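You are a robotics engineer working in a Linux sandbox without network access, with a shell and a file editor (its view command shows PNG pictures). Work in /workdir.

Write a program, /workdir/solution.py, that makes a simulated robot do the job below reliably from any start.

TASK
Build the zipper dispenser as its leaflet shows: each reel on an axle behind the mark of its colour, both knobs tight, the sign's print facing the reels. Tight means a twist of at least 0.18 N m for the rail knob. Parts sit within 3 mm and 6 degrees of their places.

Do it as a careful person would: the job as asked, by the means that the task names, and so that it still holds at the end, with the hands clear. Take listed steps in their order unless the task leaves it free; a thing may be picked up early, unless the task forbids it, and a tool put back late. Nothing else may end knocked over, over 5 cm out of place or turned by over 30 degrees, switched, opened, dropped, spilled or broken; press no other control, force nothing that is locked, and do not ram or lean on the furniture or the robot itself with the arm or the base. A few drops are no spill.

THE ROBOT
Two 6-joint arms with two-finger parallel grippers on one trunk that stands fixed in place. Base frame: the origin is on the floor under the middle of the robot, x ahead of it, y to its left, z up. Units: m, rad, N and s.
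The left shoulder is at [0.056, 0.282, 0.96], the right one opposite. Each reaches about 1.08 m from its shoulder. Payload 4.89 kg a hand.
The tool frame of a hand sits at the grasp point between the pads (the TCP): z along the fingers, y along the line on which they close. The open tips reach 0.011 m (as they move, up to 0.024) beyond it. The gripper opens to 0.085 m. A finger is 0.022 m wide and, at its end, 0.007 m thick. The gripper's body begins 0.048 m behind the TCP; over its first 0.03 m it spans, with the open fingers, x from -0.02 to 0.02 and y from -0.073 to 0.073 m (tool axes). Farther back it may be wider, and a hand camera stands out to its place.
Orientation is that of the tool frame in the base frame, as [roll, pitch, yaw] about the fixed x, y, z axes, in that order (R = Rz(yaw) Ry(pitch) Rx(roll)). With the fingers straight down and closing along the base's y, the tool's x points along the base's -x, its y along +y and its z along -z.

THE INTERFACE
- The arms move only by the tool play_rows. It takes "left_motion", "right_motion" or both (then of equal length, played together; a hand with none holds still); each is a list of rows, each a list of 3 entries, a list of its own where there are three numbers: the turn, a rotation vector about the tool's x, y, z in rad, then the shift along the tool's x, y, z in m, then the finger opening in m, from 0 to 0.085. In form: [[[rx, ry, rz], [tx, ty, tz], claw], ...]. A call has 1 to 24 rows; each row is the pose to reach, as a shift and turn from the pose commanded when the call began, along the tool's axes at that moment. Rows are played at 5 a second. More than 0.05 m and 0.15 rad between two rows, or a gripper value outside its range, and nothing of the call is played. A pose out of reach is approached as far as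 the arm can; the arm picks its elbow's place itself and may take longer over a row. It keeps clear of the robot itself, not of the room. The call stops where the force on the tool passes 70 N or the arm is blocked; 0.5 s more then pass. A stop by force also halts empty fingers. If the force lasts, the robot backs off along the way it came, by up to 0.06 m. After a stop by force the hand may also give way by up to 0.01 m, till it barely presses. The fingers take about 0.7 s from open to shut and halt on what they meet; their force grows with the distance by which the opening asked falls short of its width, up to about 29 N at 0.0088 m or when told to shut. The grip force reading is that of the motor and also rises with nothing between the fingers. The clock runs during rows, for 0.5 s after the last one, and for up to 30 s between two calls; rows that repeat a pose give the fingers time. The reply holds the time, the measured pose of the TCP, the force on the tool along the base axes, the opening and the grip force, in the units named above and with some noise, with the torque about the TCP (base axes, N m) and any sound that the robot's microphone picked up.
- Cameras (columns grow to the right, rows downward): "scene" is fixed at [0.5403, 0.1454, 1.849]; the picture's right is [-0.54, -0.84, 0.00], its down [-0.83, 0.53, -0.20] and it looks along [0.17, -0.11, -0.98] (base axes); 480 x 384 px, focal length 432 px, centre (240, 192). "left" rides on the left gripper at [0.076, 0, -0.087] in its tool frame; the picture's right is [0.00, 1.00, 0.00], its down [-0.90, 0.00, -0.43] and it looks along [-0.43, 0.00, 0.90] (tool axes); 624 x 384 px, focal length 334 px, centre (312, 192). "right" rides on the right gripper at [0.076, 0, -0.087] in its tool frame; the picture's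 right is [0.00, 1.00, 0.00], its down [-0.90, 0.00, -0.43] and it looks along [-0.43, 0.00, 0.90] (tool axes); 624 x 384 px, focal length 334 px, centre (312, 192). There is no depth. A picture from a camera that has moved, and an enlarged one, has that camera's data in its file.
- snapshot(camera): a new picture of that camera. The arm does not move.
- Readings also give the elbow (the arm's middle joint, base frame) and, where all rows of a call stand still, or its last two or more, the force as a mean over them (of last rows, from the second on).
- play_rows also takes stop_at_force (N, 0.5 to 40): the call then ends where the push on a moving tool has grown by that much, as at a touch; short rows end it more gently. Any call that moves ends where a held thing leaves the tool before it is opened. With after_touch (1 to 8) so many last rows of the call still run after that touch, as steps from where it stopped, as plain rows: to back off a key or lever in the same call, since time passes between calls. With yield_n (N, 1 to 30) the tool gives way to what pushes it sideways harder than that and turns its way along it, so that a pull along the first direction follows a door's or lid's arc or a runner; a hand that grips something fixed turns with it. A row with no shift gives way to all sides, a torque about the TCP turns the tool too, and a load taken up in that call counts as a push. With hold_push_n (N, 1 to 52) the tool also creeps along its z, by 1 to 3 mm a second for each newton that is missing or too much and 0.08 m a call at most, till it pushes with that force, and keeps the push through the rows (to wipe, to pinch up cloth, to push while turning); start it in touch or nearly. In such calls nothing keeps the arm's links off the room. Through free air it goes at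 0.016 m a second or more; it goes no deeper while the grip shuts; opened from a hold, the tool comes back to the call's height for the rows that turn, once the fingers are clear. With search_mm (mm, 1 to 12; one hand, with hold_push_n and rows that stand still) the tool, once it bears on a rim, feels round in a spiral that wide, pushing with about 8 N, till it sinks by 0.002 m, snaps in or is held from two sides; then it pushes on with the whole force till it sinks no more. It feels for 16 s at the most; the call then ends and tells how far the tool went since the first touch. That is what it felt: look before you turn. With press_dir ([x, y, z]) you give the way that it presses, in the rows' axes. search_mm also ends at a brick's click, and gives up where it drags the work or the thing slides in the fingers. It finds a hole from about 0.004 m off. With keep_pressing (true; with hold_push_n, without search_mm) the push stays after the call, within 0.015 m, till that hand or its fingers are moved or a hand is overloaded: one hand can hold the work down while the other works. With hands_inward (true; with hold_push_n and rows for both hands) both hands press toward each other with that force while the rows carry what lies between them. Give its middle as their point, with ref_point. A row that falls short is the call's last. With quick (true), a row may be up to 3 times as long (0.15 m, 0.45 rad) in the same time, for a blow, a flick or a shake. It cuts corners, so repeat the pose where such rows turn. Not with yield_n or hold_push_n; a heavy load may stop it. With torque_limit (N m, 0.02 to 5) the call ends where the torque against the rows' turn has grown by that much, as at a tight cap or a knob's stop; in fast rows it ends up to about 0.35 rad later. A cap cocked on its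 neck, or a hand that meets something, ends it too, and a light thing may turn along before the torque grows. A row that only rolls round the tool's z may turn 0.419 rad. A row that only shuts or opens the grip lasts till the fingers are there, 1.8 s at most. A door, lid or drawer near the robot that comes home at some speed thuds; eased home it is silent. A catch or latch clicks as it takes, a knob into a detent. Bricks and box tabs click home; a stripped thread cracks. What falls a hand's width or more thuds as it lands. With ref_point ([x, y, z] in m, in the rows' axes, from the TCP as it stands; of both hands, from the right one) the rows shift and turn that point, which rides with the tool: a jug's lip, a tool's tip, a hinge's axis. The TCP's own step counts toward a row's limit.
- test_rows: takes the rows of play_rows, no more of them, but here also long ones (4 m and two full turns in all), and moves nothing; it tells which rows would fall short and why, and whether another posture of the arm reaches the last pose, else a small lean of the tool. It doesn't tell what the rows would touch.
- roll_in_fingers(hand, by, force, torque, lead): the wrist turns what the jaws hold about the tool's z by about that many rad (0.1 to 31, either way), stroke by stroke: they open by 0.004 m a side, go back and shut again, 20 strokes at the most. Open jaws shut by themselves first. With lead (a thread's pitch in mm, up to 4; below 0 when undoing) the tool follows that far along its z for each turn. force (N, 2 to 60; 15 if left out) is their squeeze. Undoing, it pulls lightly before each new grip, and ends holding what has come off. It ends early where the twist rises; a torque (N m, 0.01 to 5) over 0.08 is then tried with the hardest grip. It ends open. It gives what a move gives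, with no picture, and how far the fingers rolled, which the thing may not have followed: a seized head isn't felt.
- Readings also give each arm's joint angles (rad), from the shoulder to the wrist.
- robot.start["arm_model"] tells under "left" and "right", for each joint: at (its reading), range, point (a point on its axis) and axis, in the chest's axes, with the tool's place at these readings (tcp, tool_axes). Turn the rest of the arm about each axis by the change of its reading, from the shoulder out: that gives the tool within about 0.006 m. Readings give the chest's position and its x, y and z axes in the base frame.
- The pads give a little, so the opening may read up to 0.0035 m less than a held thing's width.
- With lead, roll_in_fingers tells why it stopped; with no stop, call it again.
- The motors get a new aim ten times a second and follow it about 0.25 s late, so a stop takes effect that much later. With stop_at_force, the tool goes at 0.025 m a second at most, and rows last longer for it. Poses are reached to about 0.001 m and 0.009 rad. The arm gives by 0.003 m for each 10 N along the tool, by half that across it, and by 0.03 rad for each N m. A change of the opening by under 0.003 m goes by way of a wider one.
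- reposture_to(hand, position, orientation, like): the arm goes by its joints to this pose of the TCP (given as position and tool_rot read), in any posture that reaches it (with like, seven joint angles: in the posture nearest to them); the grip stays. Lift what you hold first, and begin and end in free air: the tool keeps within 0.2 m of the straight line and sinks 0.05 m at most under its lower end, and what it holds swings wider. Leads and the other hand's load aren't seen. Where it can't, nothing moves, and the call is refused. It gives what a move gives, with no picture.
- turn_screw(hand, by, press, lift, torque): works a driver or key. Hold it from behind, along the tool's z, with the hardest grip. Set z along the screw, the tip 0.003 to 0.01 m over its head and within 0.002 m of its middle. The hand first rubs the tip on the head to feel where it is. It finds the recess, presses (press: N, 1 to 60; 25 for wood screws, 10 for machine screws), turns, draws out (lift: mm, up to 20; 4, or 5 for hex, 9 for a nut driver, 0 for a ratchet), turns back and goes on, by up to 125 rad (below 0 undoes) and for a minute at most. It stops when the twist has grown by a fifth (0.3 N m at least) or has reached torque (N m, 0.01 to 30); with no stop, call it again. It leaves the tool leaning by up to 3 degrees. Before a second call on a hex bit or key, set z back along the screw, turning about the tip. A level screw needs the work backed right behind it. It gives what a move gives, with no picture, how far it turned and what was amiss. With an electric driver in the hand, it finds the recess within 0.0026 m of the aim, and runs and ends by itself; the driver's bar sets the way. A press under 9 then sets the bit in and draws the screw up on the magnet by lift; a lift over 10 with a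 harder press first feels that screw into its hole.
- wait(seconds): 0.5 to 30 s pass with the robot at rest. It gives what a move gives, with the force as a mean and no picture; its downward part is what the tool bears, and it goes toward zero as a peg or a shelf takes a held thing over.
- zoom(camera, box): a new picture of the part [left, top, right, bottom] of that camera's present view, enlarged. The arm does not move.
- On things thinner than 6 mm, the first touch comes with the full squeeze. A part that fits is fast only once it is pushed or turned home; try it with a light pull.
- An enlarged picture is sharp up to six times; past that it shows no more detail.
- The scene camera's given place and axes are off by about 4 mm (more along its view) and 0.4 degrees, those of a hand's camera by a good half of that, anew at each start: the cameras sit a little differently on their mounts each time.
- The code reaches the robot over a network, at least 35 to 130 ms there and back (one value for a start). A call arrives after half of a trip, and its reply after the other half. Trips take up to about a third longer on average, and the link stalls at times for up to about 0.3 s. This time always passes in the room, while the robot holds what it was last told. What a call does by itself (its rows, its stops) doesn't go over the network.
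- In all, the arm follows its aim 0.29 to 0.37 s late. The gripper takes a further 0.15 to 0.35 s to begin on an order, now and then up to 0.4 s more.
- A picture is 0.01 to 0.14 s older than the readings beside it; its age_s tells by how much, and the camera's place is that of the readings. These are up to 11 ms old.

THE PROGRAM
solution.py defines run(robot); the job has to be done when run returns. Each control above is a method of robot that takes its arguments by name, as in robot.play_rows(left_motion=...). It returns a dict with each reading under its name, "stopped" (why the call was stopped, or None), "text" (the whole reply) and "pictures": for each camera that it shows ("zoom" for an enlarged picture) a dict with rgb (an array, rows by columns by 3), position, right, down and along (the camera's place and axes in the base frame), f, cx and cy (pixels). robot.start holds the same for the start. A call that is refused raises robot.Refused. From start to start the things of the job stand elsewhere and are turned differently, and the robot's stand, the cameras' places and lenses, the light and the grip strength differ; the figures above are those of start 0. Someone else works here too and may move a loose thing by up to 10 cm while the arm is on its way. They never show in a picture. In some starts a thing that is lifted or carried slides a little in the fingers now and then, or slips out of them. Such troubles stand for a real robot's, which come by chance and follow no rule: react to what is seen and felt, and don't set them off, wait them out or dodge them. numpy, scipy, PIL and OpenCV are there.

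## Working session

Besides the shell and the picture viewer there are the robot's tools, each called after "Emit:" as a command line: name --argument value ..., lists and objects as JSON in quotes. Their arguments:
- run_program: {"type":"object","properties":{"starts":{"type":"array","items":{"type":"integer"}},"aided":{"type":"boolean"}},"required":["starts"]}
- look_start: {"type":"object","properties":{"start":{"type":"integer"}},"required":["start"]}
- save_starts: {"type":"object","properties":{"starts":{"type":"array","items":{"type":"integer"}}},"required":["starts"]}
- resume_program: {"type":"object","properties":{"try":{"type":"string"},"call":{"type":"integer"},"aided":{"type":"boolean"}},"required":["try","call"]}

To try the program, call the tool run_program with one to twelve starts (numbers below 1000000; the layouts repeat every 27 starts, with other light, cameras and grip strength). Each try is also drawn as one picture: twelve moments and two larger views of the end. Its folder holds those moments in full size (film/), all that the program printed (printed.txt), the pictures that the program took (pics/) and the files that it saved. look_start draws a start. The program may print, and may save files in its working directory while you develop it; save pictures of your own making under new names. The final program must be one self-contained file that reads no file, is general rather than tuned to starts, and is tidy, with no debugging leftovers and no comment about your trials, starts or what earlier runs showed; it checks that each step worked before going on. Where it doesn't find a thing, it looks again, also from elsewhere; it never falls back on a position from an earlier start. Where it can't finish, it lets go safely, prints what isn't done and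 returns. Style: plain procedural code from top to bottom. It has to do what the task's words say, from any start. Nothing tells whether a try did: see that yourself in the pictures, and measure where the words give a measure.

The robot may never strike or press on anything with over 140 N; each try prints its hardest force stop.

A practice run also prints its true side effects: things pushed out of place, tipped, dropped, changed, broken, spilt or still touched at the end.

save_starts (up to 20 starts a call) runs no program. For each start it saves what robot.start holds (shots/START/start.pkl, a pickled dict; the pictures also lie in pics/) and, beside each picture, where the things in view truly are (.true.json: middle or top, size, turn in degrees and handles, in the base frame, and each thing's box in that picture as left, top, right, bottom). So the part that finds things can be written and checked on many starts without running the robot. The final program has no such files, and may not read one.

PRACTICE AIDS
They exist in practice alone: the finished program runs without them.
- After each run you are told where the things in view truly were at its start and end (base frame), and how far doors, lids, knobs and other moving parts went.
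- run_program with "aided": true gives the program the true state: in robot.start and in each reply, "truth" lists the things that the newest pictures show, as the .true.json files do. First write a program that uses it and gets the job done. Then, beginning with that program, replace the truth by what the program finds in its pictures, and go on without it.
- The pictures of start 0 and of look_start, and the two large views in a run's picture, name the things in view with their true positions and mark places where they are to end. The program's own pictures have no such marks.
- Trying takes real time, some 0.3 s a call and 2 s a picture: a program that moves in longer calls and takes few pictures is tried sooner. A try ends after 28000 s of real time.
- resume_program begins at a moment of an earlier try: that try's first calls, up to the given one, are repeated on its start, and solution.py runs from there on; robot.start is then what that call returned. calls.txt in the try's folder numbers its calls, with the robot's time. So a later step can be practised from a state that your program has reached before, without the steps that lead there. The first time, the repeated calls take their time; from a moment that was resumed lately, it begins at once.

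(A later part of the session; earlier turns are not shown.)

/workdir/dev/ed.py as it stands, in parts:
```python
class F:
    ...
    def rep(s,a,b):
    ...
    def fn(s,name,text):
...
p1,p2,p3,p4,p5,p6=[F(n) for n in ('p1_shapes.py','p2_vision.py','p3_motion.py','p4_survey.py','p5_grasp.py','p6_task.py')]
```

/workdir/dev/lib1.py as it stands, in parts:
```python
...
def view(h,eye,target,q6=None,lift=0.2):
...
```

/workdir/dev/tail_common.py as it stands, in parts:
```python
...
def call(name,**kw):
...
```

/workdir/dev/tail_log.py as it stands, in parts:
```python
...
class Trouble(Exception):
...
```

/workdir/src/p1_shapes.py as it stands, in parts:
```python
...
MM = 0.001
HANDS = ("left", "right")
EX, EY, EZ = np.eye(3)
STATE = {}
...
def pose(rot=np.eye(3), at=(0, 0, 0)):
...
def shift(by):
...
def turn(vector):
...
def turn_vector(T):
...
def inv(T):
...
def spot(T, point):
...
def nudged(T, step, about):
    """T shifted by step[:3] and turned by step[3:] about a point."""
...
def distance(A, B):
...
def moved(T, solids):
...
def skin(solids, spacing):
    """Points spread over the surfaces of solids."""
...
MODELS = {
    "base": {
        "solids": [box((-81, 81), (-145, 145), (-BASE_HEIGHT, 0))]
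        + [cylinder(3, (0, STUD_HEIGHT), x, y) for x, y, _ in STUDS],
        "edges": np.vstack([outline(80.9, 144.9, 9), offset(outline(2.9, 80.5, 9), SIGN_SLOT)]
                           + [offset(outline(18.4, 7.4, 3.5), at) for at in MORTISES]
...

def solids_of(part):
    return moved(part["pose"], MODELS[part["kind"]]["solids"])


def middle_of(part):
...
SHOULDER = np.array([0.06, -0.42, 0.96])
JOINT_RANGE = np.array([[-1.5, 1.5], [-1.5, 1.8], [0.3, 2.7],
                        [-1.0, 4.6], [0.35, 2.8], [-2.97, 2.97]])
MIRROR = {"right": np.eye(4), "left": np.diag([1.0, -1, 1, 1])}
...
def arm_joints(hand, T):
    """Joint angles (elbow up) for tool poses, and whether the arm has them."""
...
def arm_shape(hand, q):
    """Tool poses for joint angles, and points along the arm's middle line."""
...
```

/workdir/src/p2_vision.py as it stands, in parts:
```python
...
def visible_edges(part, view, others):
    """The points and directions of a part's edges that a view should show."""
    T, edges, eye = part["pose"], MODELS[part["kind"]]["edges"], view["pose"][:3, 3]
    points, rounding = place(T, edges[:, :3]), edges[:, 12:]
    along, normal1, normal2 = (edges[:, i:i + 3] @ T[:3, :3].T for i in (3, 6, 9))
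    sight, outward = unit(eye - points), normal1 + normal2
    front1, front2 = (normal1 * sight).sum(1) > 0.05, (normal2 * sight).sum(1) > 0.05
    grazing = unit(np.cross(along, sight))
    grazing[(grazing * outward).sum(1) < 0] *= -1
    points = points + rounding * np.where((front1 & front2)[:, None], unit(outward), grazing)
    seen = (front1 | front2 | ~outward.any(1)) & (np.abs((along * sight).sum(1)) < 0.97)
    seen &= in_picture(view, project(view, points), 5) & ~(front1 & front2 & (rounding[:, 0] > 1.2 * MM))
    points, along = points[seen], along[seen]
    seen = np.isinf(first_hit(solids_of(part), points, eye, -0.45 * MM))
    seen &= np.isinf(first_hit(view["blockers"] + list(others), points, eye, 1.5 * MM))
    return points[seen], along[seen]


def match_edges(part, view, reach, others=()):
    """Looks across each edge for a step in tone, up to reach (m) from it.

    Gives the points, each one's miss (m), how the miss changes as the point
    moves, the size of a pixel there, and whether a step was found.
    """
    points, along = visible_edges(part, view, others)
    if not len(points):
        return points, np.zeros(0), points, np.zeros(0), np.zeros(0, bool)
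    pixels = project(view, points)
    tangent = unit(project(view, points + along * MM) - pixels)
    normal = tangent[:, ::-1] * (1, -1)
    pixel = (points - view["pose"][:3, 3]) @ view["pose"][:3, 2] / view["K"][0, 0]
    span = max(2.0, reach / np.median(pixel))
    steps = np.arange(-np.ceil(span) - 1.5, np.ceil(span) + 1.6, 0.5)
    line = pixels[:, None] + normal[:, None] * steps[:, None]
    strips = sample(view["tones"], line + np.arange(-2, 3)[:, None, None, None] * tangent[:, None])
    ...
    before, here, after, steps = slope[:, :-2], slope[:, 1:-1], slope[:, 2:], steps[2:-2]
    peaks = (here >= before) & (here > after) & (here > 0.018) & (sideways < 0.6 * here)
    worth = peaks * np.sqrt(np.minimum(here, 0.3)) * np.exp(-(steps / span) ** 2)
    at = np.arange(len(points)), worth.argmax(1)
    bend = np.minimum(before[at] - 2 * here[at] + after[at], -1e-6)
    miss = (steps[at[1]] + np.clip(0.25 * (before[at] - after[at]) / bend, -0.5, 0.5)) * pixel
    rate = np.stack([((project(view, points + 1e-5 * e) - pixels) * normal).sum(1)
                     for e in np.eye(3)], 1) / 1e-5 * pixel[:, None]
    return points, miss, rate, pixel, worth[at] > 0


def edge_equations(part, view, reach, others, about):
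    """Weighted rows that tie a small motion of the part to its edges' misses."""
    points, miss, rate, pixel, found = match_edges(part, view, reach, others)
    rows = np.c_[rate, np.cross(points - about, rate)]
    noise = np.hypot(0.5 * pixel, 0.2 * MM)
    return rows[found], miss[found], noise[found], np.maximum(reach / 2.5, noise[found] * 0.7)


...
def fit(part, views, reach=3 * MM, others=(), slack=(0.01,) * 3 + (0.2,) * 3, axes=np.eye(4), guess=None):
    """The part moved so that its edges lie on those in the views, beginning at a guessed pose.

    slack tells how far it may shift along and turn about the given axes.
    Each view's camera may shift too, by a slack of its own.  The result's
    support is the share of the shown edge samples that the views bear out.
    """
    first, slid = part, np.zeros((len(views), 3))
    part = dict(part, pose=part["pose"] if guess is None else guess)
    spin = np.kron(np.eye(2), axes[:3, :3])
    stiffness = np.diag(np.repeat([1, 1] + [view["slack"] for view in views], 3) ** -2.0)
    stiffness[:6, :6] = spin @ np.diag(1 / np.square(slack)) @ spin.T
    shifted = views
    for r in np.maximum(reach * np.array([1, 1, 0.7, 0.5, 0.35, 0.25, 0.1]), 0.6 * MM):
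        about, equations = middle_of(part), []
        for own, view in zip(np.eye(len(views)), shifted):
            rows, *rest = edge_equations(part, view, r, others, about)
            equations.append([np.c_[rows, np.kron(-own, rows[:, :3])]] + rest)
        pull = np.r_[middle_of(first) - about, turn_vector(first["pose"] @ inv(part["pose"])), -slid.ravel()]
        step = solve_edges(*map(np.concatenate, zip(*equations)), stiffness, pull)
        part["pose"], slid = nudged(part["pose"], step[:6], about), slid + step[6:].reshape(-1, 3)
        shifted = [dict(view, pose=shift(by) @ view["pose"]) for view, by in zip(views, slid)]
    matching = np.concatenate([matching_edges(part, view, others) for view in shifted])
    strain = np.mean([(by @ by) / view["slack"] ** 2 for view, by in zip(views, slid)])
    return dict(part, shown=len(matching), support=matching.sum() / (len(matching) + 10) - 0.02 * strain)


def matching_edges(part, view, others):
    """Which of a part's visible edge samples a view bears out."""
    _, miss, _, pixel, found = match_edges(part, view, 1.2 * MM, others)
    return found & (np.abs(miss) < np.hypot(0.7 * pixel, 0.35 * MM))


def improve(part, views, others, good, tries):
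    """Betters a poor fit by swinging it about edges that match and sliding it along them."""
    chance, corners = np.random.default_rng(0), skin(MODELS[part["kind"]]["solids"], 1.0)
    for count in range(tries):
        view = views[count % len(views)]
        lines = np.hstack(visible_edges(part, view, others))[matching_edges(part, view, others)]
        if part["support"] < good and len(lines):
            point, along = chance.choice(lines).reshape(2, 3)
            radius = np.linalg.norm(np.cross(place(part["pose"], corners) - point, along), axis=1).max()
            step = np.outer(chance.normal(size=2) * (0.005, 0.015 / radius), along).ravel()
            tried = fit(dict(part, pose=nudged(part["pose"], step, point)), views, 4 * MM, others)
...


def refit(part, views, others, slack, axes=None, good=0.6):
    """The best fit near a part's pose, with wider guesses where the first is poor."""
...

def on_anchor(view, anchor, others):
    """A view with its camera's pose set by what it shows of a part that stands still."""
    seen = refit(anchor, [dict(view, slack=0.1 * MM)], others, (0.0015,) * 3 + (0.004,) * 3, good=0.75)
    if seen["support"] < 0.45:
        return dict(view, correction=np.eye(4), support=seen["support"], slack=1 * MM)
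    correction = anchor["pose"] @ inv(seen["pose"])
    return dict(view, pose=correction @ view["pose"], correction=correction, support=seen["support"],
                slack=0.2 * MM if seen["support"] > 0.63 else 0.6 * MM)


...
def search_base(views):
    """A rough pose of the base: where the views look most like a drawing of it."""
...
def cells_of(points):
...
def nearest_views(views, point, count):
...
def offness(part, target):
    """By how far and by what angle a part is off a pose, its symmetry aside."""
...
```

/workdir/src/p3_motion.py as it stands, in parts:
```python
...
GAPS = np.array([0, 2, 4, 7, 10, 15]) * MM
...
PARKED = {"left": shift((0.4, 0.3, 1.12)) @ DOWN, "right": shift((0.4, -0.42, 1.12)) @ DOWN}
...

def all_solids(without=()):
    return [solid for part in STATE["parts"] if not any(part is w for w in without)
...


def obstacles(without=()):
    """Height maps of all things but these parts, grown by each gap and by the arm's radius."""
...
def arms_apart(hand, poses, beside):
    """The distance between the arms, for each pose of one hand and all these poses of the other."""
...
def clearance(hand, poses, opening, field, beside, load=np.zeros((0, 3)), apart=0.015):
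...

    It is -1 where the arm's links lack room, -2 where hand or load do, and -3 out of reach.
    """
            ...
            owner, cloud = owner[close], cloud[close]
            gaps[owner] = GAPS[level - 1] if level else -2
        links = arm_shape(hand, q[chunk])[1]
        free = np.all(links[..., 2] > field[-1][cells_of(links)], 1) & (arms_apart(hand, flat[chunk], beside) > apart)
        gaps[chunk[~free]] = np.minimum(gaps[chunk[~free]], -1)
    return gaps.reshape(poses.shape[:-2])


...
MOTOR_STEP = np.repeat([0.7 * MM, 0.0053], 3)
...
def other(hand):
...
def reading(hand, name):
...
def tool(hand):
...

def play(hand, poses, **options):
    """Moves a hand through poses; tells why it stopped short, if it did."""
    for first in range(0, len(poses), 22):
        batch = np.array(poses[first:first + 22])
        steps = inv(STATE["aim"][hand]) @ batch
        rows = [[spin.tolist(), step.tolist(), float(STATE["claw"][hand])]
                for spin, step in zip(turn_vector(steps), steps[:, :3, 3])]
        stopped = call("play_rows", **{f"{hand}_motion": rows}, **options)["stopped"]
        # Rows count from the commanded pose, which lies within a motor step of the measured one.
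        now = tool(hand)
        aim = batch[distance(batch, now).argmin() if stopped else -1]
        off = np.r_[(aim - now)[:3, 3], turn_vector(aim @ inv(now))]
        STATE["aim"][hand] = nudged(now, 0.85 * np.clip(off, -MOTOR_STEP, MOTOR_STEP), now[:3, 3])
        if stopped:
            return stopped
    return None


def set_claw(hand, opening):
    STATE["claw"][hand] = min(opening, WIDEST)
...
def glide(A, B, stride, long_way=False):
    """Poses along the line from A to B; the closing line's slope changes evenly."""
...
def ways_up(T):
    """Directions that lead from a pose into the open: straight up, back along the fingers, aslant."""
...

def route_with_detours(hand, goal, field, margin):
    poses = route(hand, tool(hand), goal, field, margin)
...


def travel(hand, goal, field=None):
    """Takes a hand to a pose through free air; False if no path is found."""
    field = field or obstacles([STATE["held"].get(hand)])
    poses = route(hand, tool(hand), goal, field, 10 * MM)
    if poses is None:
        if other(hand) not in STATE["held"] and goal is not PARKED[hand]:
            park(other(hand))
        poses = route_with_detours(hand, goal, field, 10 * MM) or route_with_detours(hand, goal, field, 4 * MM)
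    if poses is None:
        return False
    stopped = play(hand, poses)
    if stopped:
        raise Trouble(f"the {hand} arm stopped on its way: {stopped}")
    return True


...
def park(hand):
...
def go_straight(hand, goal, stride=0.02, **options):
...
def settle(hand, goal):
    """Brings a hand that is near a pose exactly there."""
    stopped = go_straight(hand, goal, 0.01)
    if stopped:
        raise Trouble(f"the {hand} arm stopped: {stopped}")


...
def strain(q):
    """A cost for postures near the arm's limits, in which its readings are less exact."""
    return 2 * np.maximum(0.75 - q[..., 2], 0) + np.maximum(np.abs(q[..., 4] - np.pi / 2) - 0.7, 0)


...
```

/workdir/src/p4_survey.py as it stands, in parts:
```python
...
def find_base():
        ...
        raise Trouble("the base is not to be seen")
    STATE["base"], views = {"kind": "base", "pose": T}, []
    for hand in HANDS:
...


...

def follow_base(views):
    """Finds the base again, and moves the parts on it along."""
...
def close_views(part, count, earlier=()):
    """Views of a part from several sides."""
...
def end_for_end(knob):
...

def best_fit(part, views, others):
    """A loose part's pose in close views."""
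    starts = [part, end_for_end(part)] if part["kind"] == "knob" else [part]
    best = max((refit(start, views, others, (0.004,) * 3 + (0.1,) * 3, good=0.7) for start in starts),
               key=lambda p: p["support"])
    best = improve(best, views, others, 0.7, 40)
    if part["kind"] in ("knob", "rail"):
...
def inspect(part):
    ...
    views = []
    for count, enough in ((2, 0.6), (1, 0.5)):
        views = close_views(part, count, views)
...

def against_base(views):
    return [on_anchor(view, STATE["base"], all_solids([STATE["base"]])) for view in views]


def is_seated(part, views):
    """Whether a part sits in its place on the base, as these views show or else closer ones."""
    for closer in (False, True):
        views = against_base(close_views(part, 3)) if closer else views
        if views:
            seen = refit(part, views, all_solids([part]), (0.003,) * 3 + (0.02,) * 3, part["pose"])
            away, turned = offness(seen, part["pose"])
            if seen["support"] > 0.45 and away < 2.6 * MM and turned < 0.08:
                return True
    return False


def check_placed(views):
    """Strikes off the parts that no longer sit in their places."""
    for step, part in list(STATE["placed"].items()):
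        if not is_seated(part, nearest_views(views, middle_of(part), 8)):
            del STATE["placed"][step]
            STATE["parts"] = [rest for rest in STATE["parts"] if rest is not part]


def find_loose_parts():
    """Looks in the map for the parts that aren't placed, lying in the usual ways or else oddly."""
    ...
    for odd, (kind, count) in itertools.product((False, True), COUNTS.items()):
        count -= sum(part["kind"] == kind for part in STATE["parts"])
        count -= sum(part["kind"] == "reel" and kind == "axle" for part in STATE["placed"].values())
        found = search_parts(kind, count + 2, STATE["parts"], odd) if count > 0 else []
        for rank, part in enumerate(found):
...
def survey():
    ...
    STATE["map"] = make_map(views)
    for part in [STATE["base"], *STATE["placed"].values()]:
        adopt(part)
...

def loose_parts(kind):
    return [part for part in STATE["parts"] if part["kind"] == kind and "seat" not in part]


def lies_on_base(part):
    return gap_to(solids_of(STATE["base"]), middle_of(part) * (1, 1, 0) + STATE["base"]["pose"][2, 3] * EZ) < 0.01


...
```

View /tmp/a.png

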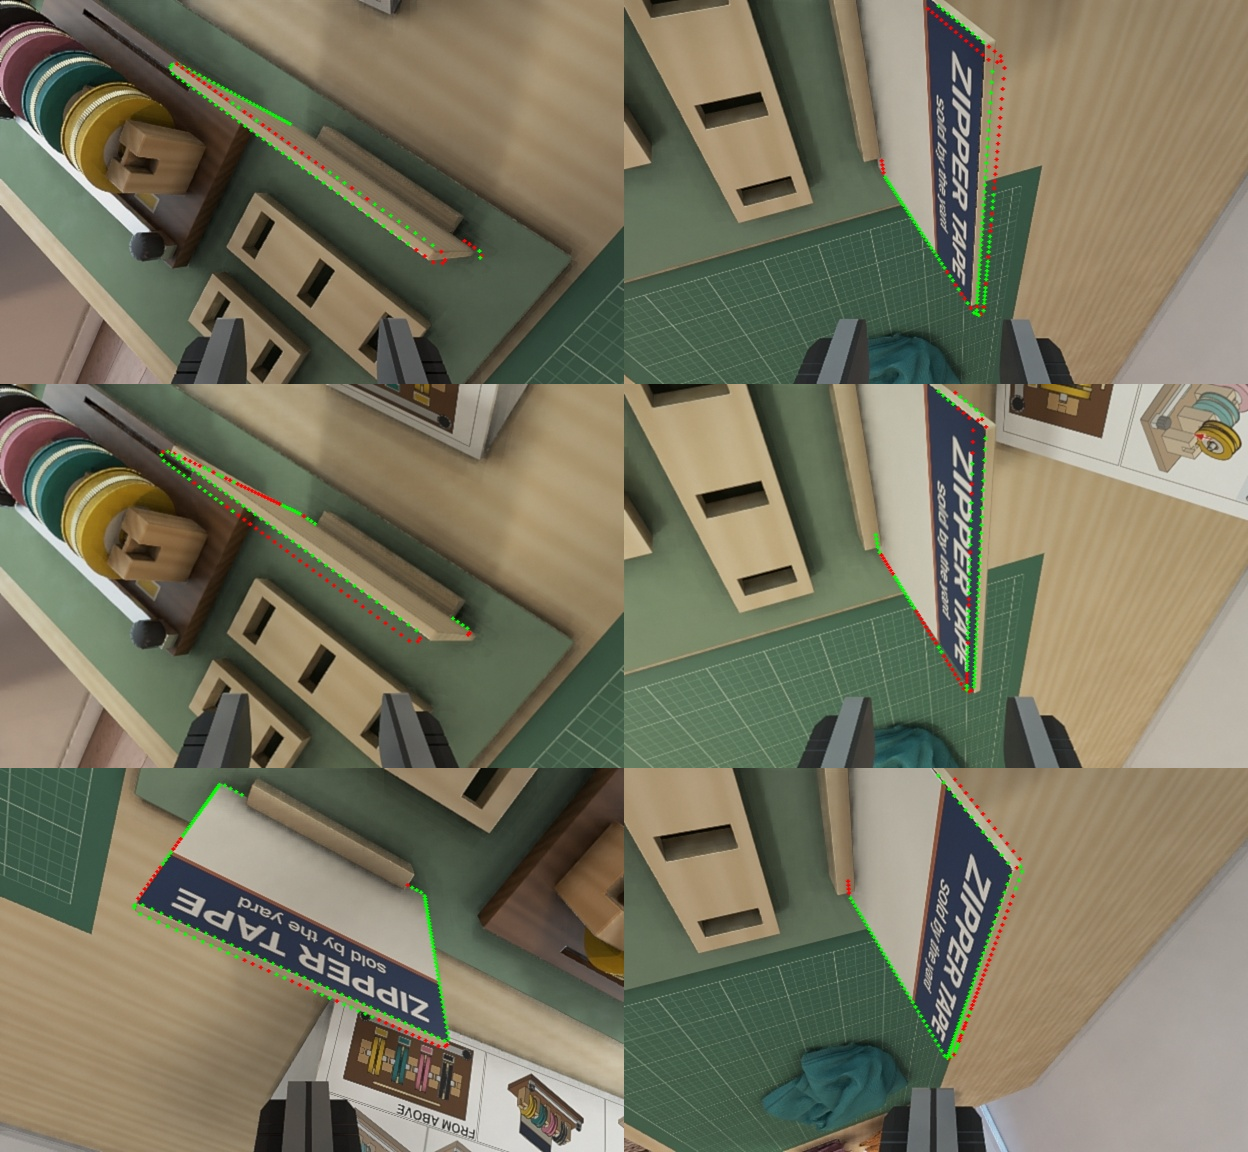

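```bash
cd /workdir && rm -rf /tmp/src_018 && cp -r src /tmp/src_018 && cat dev/ed.py && python3 - <<'E'
exec(open('dev/ed.py').read())
# ---- shapes
p1.rep('''def solids_of(part):
    return moved(part["pose"], MODELS[part["kind"]]["solids"])
''','''def model_of(part):
    return part.get("model", MODELS[part["kind"]])


def solids_of(part):
    return moved(part["pose"], model_of(part)["solids"])
''')
p1.rep("[-1.5, 1.8], [0.3, 2.7]","[-1.5, 1.8], [0.2, 2.7]")
# ---- vision
p2.rep('''part["pose"], MODELS[part["kind"]]["edges"], view''','''part["pose"], model_of(part)["edges"], view''')
p2.rep("moves, the size of a pixel there, and whether a step was found.","moves, the size of a pixel there, and how clear a step was found (0 to 1).")
p2.rep("return points, np.zeros(0), points, np.zeros(0), np.zeros(0, bool)","return points, np.zeros(0), points, np.zeros(0), np.zeros(0)")
p2.rep("return points, miss, rate, pixel, worth[at] > 0","return points, miss, rate, pixel, (worth[at] > 0) * np.clip(20 * here[at] - 0.1, 0, 1)")
p2.rep('''    points, miss, rate, pixel, found = match_edges(part, view, reach, others)
    rows = np.c_[rate, np.cross(points - about, rate)]
''','''    points, miss, rate, pixel, clear = match_edges(part, view, reach, others)
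    rows, found = np.c_[rate, np.cross(points - about, rate)], clear > 0
''')
p2.fn('matching_edges','''def matching_edges(part, view, others):
    """How well a view bears out each of a part's visible edge samples."""
    _, miss, _, pixel, clear = match_edges(part, view, 1.2 * MM, others)
    return clear * (np.abs(miss) < np.hypot(0.7 * pixel, 0.35 * MM))
''')
p2.rep("[matching_edges(part, view, others)]","[matching_edges(part, view, others) > 0.5]")
p2.fn('on_anchor','''def on_anchor(view, anchor, others):
    """A view with its camera's pose set by what it shows of a part that stands still."""
    seen = fit(anchor, [dict(view, slack=0.1 * MM)], 2.5 * MM, others, (0.001,) * 3 + (0.003,) * 3)
    if seen["support"] < 0.45:
        return dict(view, correction=np.eye(4), support=seen["support"], slack=1 * MM)
    correction = anchor["pose"] @ inv(seen["pose"])
    return dict(view, pose=correction @ view["pose"], correction=correction, support=seen["support"],
                slack=0.2 * MM if seen["support"] > 0.6 else 0.6 * MM)
''')
# ---- motion
p3.rep('''def all_solids(without=()):''','''def forget(part):
    STATE["parts"] = [rest for rest in STATE["parts"] if rest is not part]


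def all_solids(without=()):''')
p3.rep("It is -1 where the arm's links lack room, -2 where hand or load do, and -3 out of reach.",
       "It is -1 where hand or load lack room, -2 where the arm's links do, and -3 out of reach or at the other arm.")
p3.rep('''            gaps[owner] = GAPS[level - 1] if level else -2
        links = arm_shape(hand, q[chunk])[1]
        free = np.all(links[..., 2] > field[-1][cells_of(links)], 1) & (arms_apart(hand, flat[chunk], beside) > apart)
        gaps[chunk[~free]] = np.minimum(gaps[chunk[~free]], -1)
''','''            gaps[owner] = GAPS[level - 1] if level else -1
        links = arm_shape(hand, q[chunk])[1]
        gaps[chunk[np.any(links[..., 2] < field[-1][cells_of(links)], 1)]] = -2
        gaps[chunk[arms_apart(hand, flat[chunk], beside) < apart]] = -3
''')
p3.fn('play','''def play(hand, poses, **options):
    """Moves a hand through poses; tells why it stopped short, if it did."""
    for first in range(0, len(poses), 22):
        batch = np.array(poses[first:first + 22])
        steps = inv(STATE["aim"][hand]) @ batch
        rows = [[spin.tolist(), step.tolist(), float(STATE["claw"][hand])]
                for spin, step in zip(turn_vector(steps), steps[:, :3, 3])]
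        reply = call("play_rows", **{f"{hand}_motion": rows}, **options)
        stopped = reply["stopped"] or ("out of reach" if "out of reach" in reply["text"] else None)
        STATE["aim"][hand] = batch[distance(batch, tool(hand)).argmin() if stopped else -1]
        # Rows count from the commanded pose, which lies within a motor step of the measured one.
        for either in HANDS if stopped else [hand]:
            aim, now = STATE["aim"][either], tool(either)
            off = np.r_[(aim - now)[:3, 3], turn_vector(aim @ inv(now))]
            STATE["aim"][either] = nudged(now, 0.85 * np.clip(off, -MOTOR_STEP, MOTOR_STEP), now[:3, 3])
        if stopped:
            return stopped
    return None
''')
p3.fn('route','''def gauge(hand, field):
    """A function that gives a hand's clearance at poses, with its present load and the other hand where it is."""
    part, beside = STATE["held"].get(hand), [tool(other(hand))]
    load = skin(moved(part["grip"], MODELS[part["kind"]]["solids"]), 0.008) if part else np.zeros((0, 3))
    width = part["width"] if part else max(STATE["claw"][hand], float(reading(hand, "grip_width")))
    return functools.partial(clearance, hand, opening=width, field=field, beside=beside, load=load,
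                             apart=min(0.012, arms_apart(hand, tool(hand), beside) - 0.005))


def route(hand, start, goal, gap_at, margin):
    """The poses of a path up, across and down that keeps a margin; None if there is none.

    Near its ends the path may be as tight as these are.
    """
    def is_free(poses, least):
        return (np.abs(np.diff(arm_joints(hand, poses)[0], axis=0)).max() < 0.3
                and all(gap_at(some).min() >= least for some in (poses[1::6], poses[1:])))

    def legs_from(T):
        least = min(gap_at(T), 4 * MM if margin > 4 * MM else 0)
        for height in (0, 0.015, 0.03, 0.05, 0.08, 0.12, 0.17):
            ends = np.array([shift(height * way) @ T for way in ways_up(T)])
            free = (end for end in ends[gap_at(ends) >= margin] if is_free(glide(T, end, 0.012), least))
            yield from ((height, end) for end in itertools.islice(free, 1))

    stride, ways = 0.035, [glide, functools.partial(glide, long_way=True)]
    if hand not in STATE["held"]:
        stride, ways = 0.045, ways + [functools.partial(swing, hand)]
    pairs = itertools.product(legs_from(start), legs_from(goal)) if gap_at(goal) >= -1 else ()
    for (h1, A), (h2, B) in sorted(pairs, key=lambda pair: pair[0][0] + pair[1][0]):
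        for way in ways:
            if is_free(way(A, B, 0.012), margin):
                legs = [glide(start, A, stride)] * (h1 > 0) + [way(A, B, stride)] + [glide(B, goal, stride)] * (h2 > 0)
                return [T for leg in legs for T in [*leg[1:], leg[-1]]]
    return None
''')
p3.fn('route_with_detours','''def route_with_detours(hand, goal, gap_at, margin):
    poses = route(hand, tool(hand), goal, gap_at, margin)
    for by in ((0.05, 0, 0), (0.2, 0.12, 0), (0.35, 0.12, 0), (0.2, 0, 0.1), (0.2, 0.3, 0.05)):
        between = MIRROR[hand] @ shift(by) @ PARKED["right"] @ MIRROR[hand]
        if poses is None and gap_at(between) >= margin:
            second = route(hand, between, goal, gap_at, margin)
            first = second and route(hand, tool(hand), between, gap_at, margin)
            poses = first and first + second
    return poses
''')
p3.fn('travel','''def travel(hand, goal, field=None):
    """Takes a hand to a pose through free air, warily if that pose is tight; False if no path is found."""
    field = field or obstacles([STATE["held"].get(hand)])
    poses = route(hand, tool(hand), goal, gauge(hand, field), 10 * MM)
    if poses is None and other(hand) not in STATE["held"] and goal is not PARKED[hand]:
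        park(other(hand))
    gap_at = gauge(hand, field)
    poses = poses or route_with_detours(hand, goal, gap_at, 10 * MM) or route_with_detours(hand, goal, gap_at, 4 * MM)
    if poses is None:
        return False
    stopped = play(hand, poses) if gap_at(goal) >= 0 else play(hand, poses, stop_at_force=8)
    if stopped:
        raise Trouble(f"the {hand} arm stopped on its way: {stopped}")
    return True
''')
p3.rep("stopped = go_straight(hand, goal, 0.01)\n","stopped = go_straight(hand, goal, 0.004, stop_at_force=8)\n")
p3.rep("return 2 * np.maximum(0.75 - q[..., 2], 0) + np.maximum(np.abs(q[..., 4] - np.pi / 2) - 0.7, 0)",
       "return np.interp(q[..., 2], (0.2, 0.5, 0.75), (2, 0.5, 0)) + np.maximum(np.abs(q[..., 4] - np.pi / 2) - 0.7, 0)")
# ---- survey
p4.rep('''{"kind": "base", "pose": T}, []''','''{"kind": "base", "pose": T, "model": dict(MODELS["base"])}, []''')
p4.fn('follow_base','''def riders():
    """The placed parts that aren't fast on the base."""
    return {step: part for step, part in STATE["placed"].items() if part["kind"] in ("reel", "sign")}


def follow(anchor, views, others, guess=None):
    """Moves a part that may have been pushed along the bench to where the views show it; False if they don't."""
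    start = anchor if guess is None else dict(anchor, pose=guess)
    seen = refit(start, views, others, (0.003, 0.003, 1e-4, 1e-4, 1e-4, 0.015))
    if seen["support"] > 0.45:
        anchor["pose"] = seen["pose"]
        for part in riders().values():
            part["pose"] = STATE["base"]["pose"] @ part["seat"]
    return seen["support"] > 0.45


def against(anchor, views, others):
    """Views with their cameras' poses set by a part, once that has been followed."""
    follow(anchor, views, others)
    return [on_anchor(view, anchor, others) for view in views]


def follow_base(views):
    """Finds the base again in views from above."""
    base = STATE["base"]
    for moved_far in (False, True):
        guess = pose(search_base(views)[1][:3, :3], base["pose"][:3, 3]) if moved_far else base["pose"]
        on_top = [solid for part in riders().values() for solid in solids_of(dict(part, pose=guess @ part["seat"]))]
        near = nearest_views(views, guess[:3, 3], 8)
        if near and follow(base, near, on_top, guess):
            return
    raise Trouble("the base is not to be seen")
''')
p4.rep('''        guess = pose(search_base(views)[1][:3, :3], base["pose"][:3, 3]) if moved_far else base["pose"]
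''','''        guess = search_base(views)[1] if moved_far else base["pose"]
        guess = shift((base["pose"] - guess)[2, 3] * EZ) @ guess
''')
p4.rep('''    starts = [part, end_for_end(part)] if part["kind"] == "knob" else [part]
    best = max((refit(start, views, others, (0.004,) * 3 + (0.1,) * 3, good=0.7) for start in starts),
               key=lambda p: p["support"])
''','''    starts = [part, end_for_end(part)] if part["kind"] == "knob" else [part]
    fits = [refit(start, views, others, (0.004,) * 3 + (0.1,) * 3, good=0.7) for start in starts]
    best = max(fits + leaning_fits(part, views, others, (0.002,) * 3 + (0.02,) * 3), key=lambda p: p["support"])
''')
p4.rep('''def best_fit(''','''def leaning_fits(part, views, others, slack):
    """Fits of a sign that begin at several leans about its foot."""
    leans = np.linspace(-0.12, 0.12, 13) if part["kind"] == "sign" else ()
    return [fit(dict(part, pose=part["pose"] @ turn(lean * EY)), views, 2.5 * MM, others, slack, part["pose"])
            for lean in leans]


def best_fit(''')
p4.rep("for count, enough in ((2, 0.6), (1, 0.5)):","for count, enough in ((2, 0.64), (1, 0.48)):")
p4.fn('against_base','''def against_base(views):
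    return against(STATE["base"], views, all_solids([STATE["base"]]))
''')
p4.fn('is_seated','''def is_seated(part, views):
    """Whether a part sits at its seat on the base, as these views show or else closer ones."""
    for closer in (False, True):
        views = against_base(close_views(part, 3)) if closer else views
        part["pose"] = STATE["base"]["pose"] @ part["seat"]
        if views:
            seen = refit(part, views, all_solids([part]), (0.003,) * 3 + (0.02,) * 3, part["pose"])
            away, turned = offness(seen, part["pose"])
            if seen["support"] > 0.42 and away < (4.5 if part["kind"] == "knob" else 2.8) * MM and turned < 0.08:
                return True
    return False
''')
p4.fn('check_placed','''def check_placed(views):
    """Strikes off the parts that no longer sit in their places."""
    for step, part in riders().items():
        if not is_seated(part, nearest_views(views, middle_of(part), 8)):
            del STATE["placed"][step]
            forget(part)
''')
p4.rep('''[STATE["base"], *STATE["placed"].values()]:''','''[STATE["base"], *riders().values()]:''')
p4.rep('''and kind == "axle" for part in STATE["placed"].values())
''','''and kind == "axle" for part in STATE["placed"].values())
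''')
p4.rep('''        count -= sum(part["kind"] == kind for part in STATE["parts"])
        count -= sum(part["kind"] == "reel" and kind == "axle" for part in STATE["placed"].values())
''','''        used = [part["kind"] for part in STATE["placed"].values()]
        count -= len(loose_parts(kind)) + used.count("reel" if kind == "axle" else kind)
''')
p4.fn('loose_parts','''def loose_parts(kind):
    placed = STATE["placed"].values()
    return [part for part in STATE["parts"] if part["kind"] == kind and not any(part is p for p in placed)]
''')
p4.fn('lies_on_base','''def lies_on_base(part):
    return np.all(np.abs(spot(inv(STATE["base"]["pose"]), middle_of(part))[:2]) < (0.09, 0.155))
''')
E
cat dev/ed.py | head -30
```

```text
class F:
    def __init__(s,name): s.name='/workdir/src/'+name; s.t=open(s.name).read()
    def rep(s,a,b):
        assert s.t.count(a)==1,(a,s.t.count(a)); s.t=s.t.replace(a,b); s.save()
    def fn(s,name,text):
        "replace a whole top-level function"
        a=s.t.index('def '+name+'('); b=s.t.find('\n\n\n',a); b=len(s.t) if b<0 else b
        s.t=s.t[:a]+text.strip('\n')+(s.t[b:] or '\n'); s.save()
    def save(s): open(s.name,'w').write(s.t)
p1,p2,p3,p4,p5,p6=[F(n) for n in ('p1_shapes.py','p2_vision.py','p3_motion.py','p4_survey.py','p5_grasp.py','p6_task.py')]
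class F:
    def __init__(s,name): s.name='/workdir/src/'+name; s.t=open(s.name).read()
    def rep(s,a,b):
        assert s.t.count(a)==1,(a,s.t.count(a)); s.t=s.t.replace(a,b); s.save()
    def fn(s,name,text):
        "replace a whole top-level function"
        a=s.t.index('def '+name+'('); b=s.t.find('\n\n\n',a); b=len(s.t) if b<0 else b
        s.t=s.t[:a]+text.strip('\n')+(s.t[b:] or '\n'); s.save()
    def save(s): open(s.name,'w').write(s.t)
p1,p2,p3,p4,p5,p6=[F(n) for n in ('p1_shapes.py','p2_vision.py','p3_motion.py','p4_survey.py','p5_grasp.py','p6_task.py')]
```

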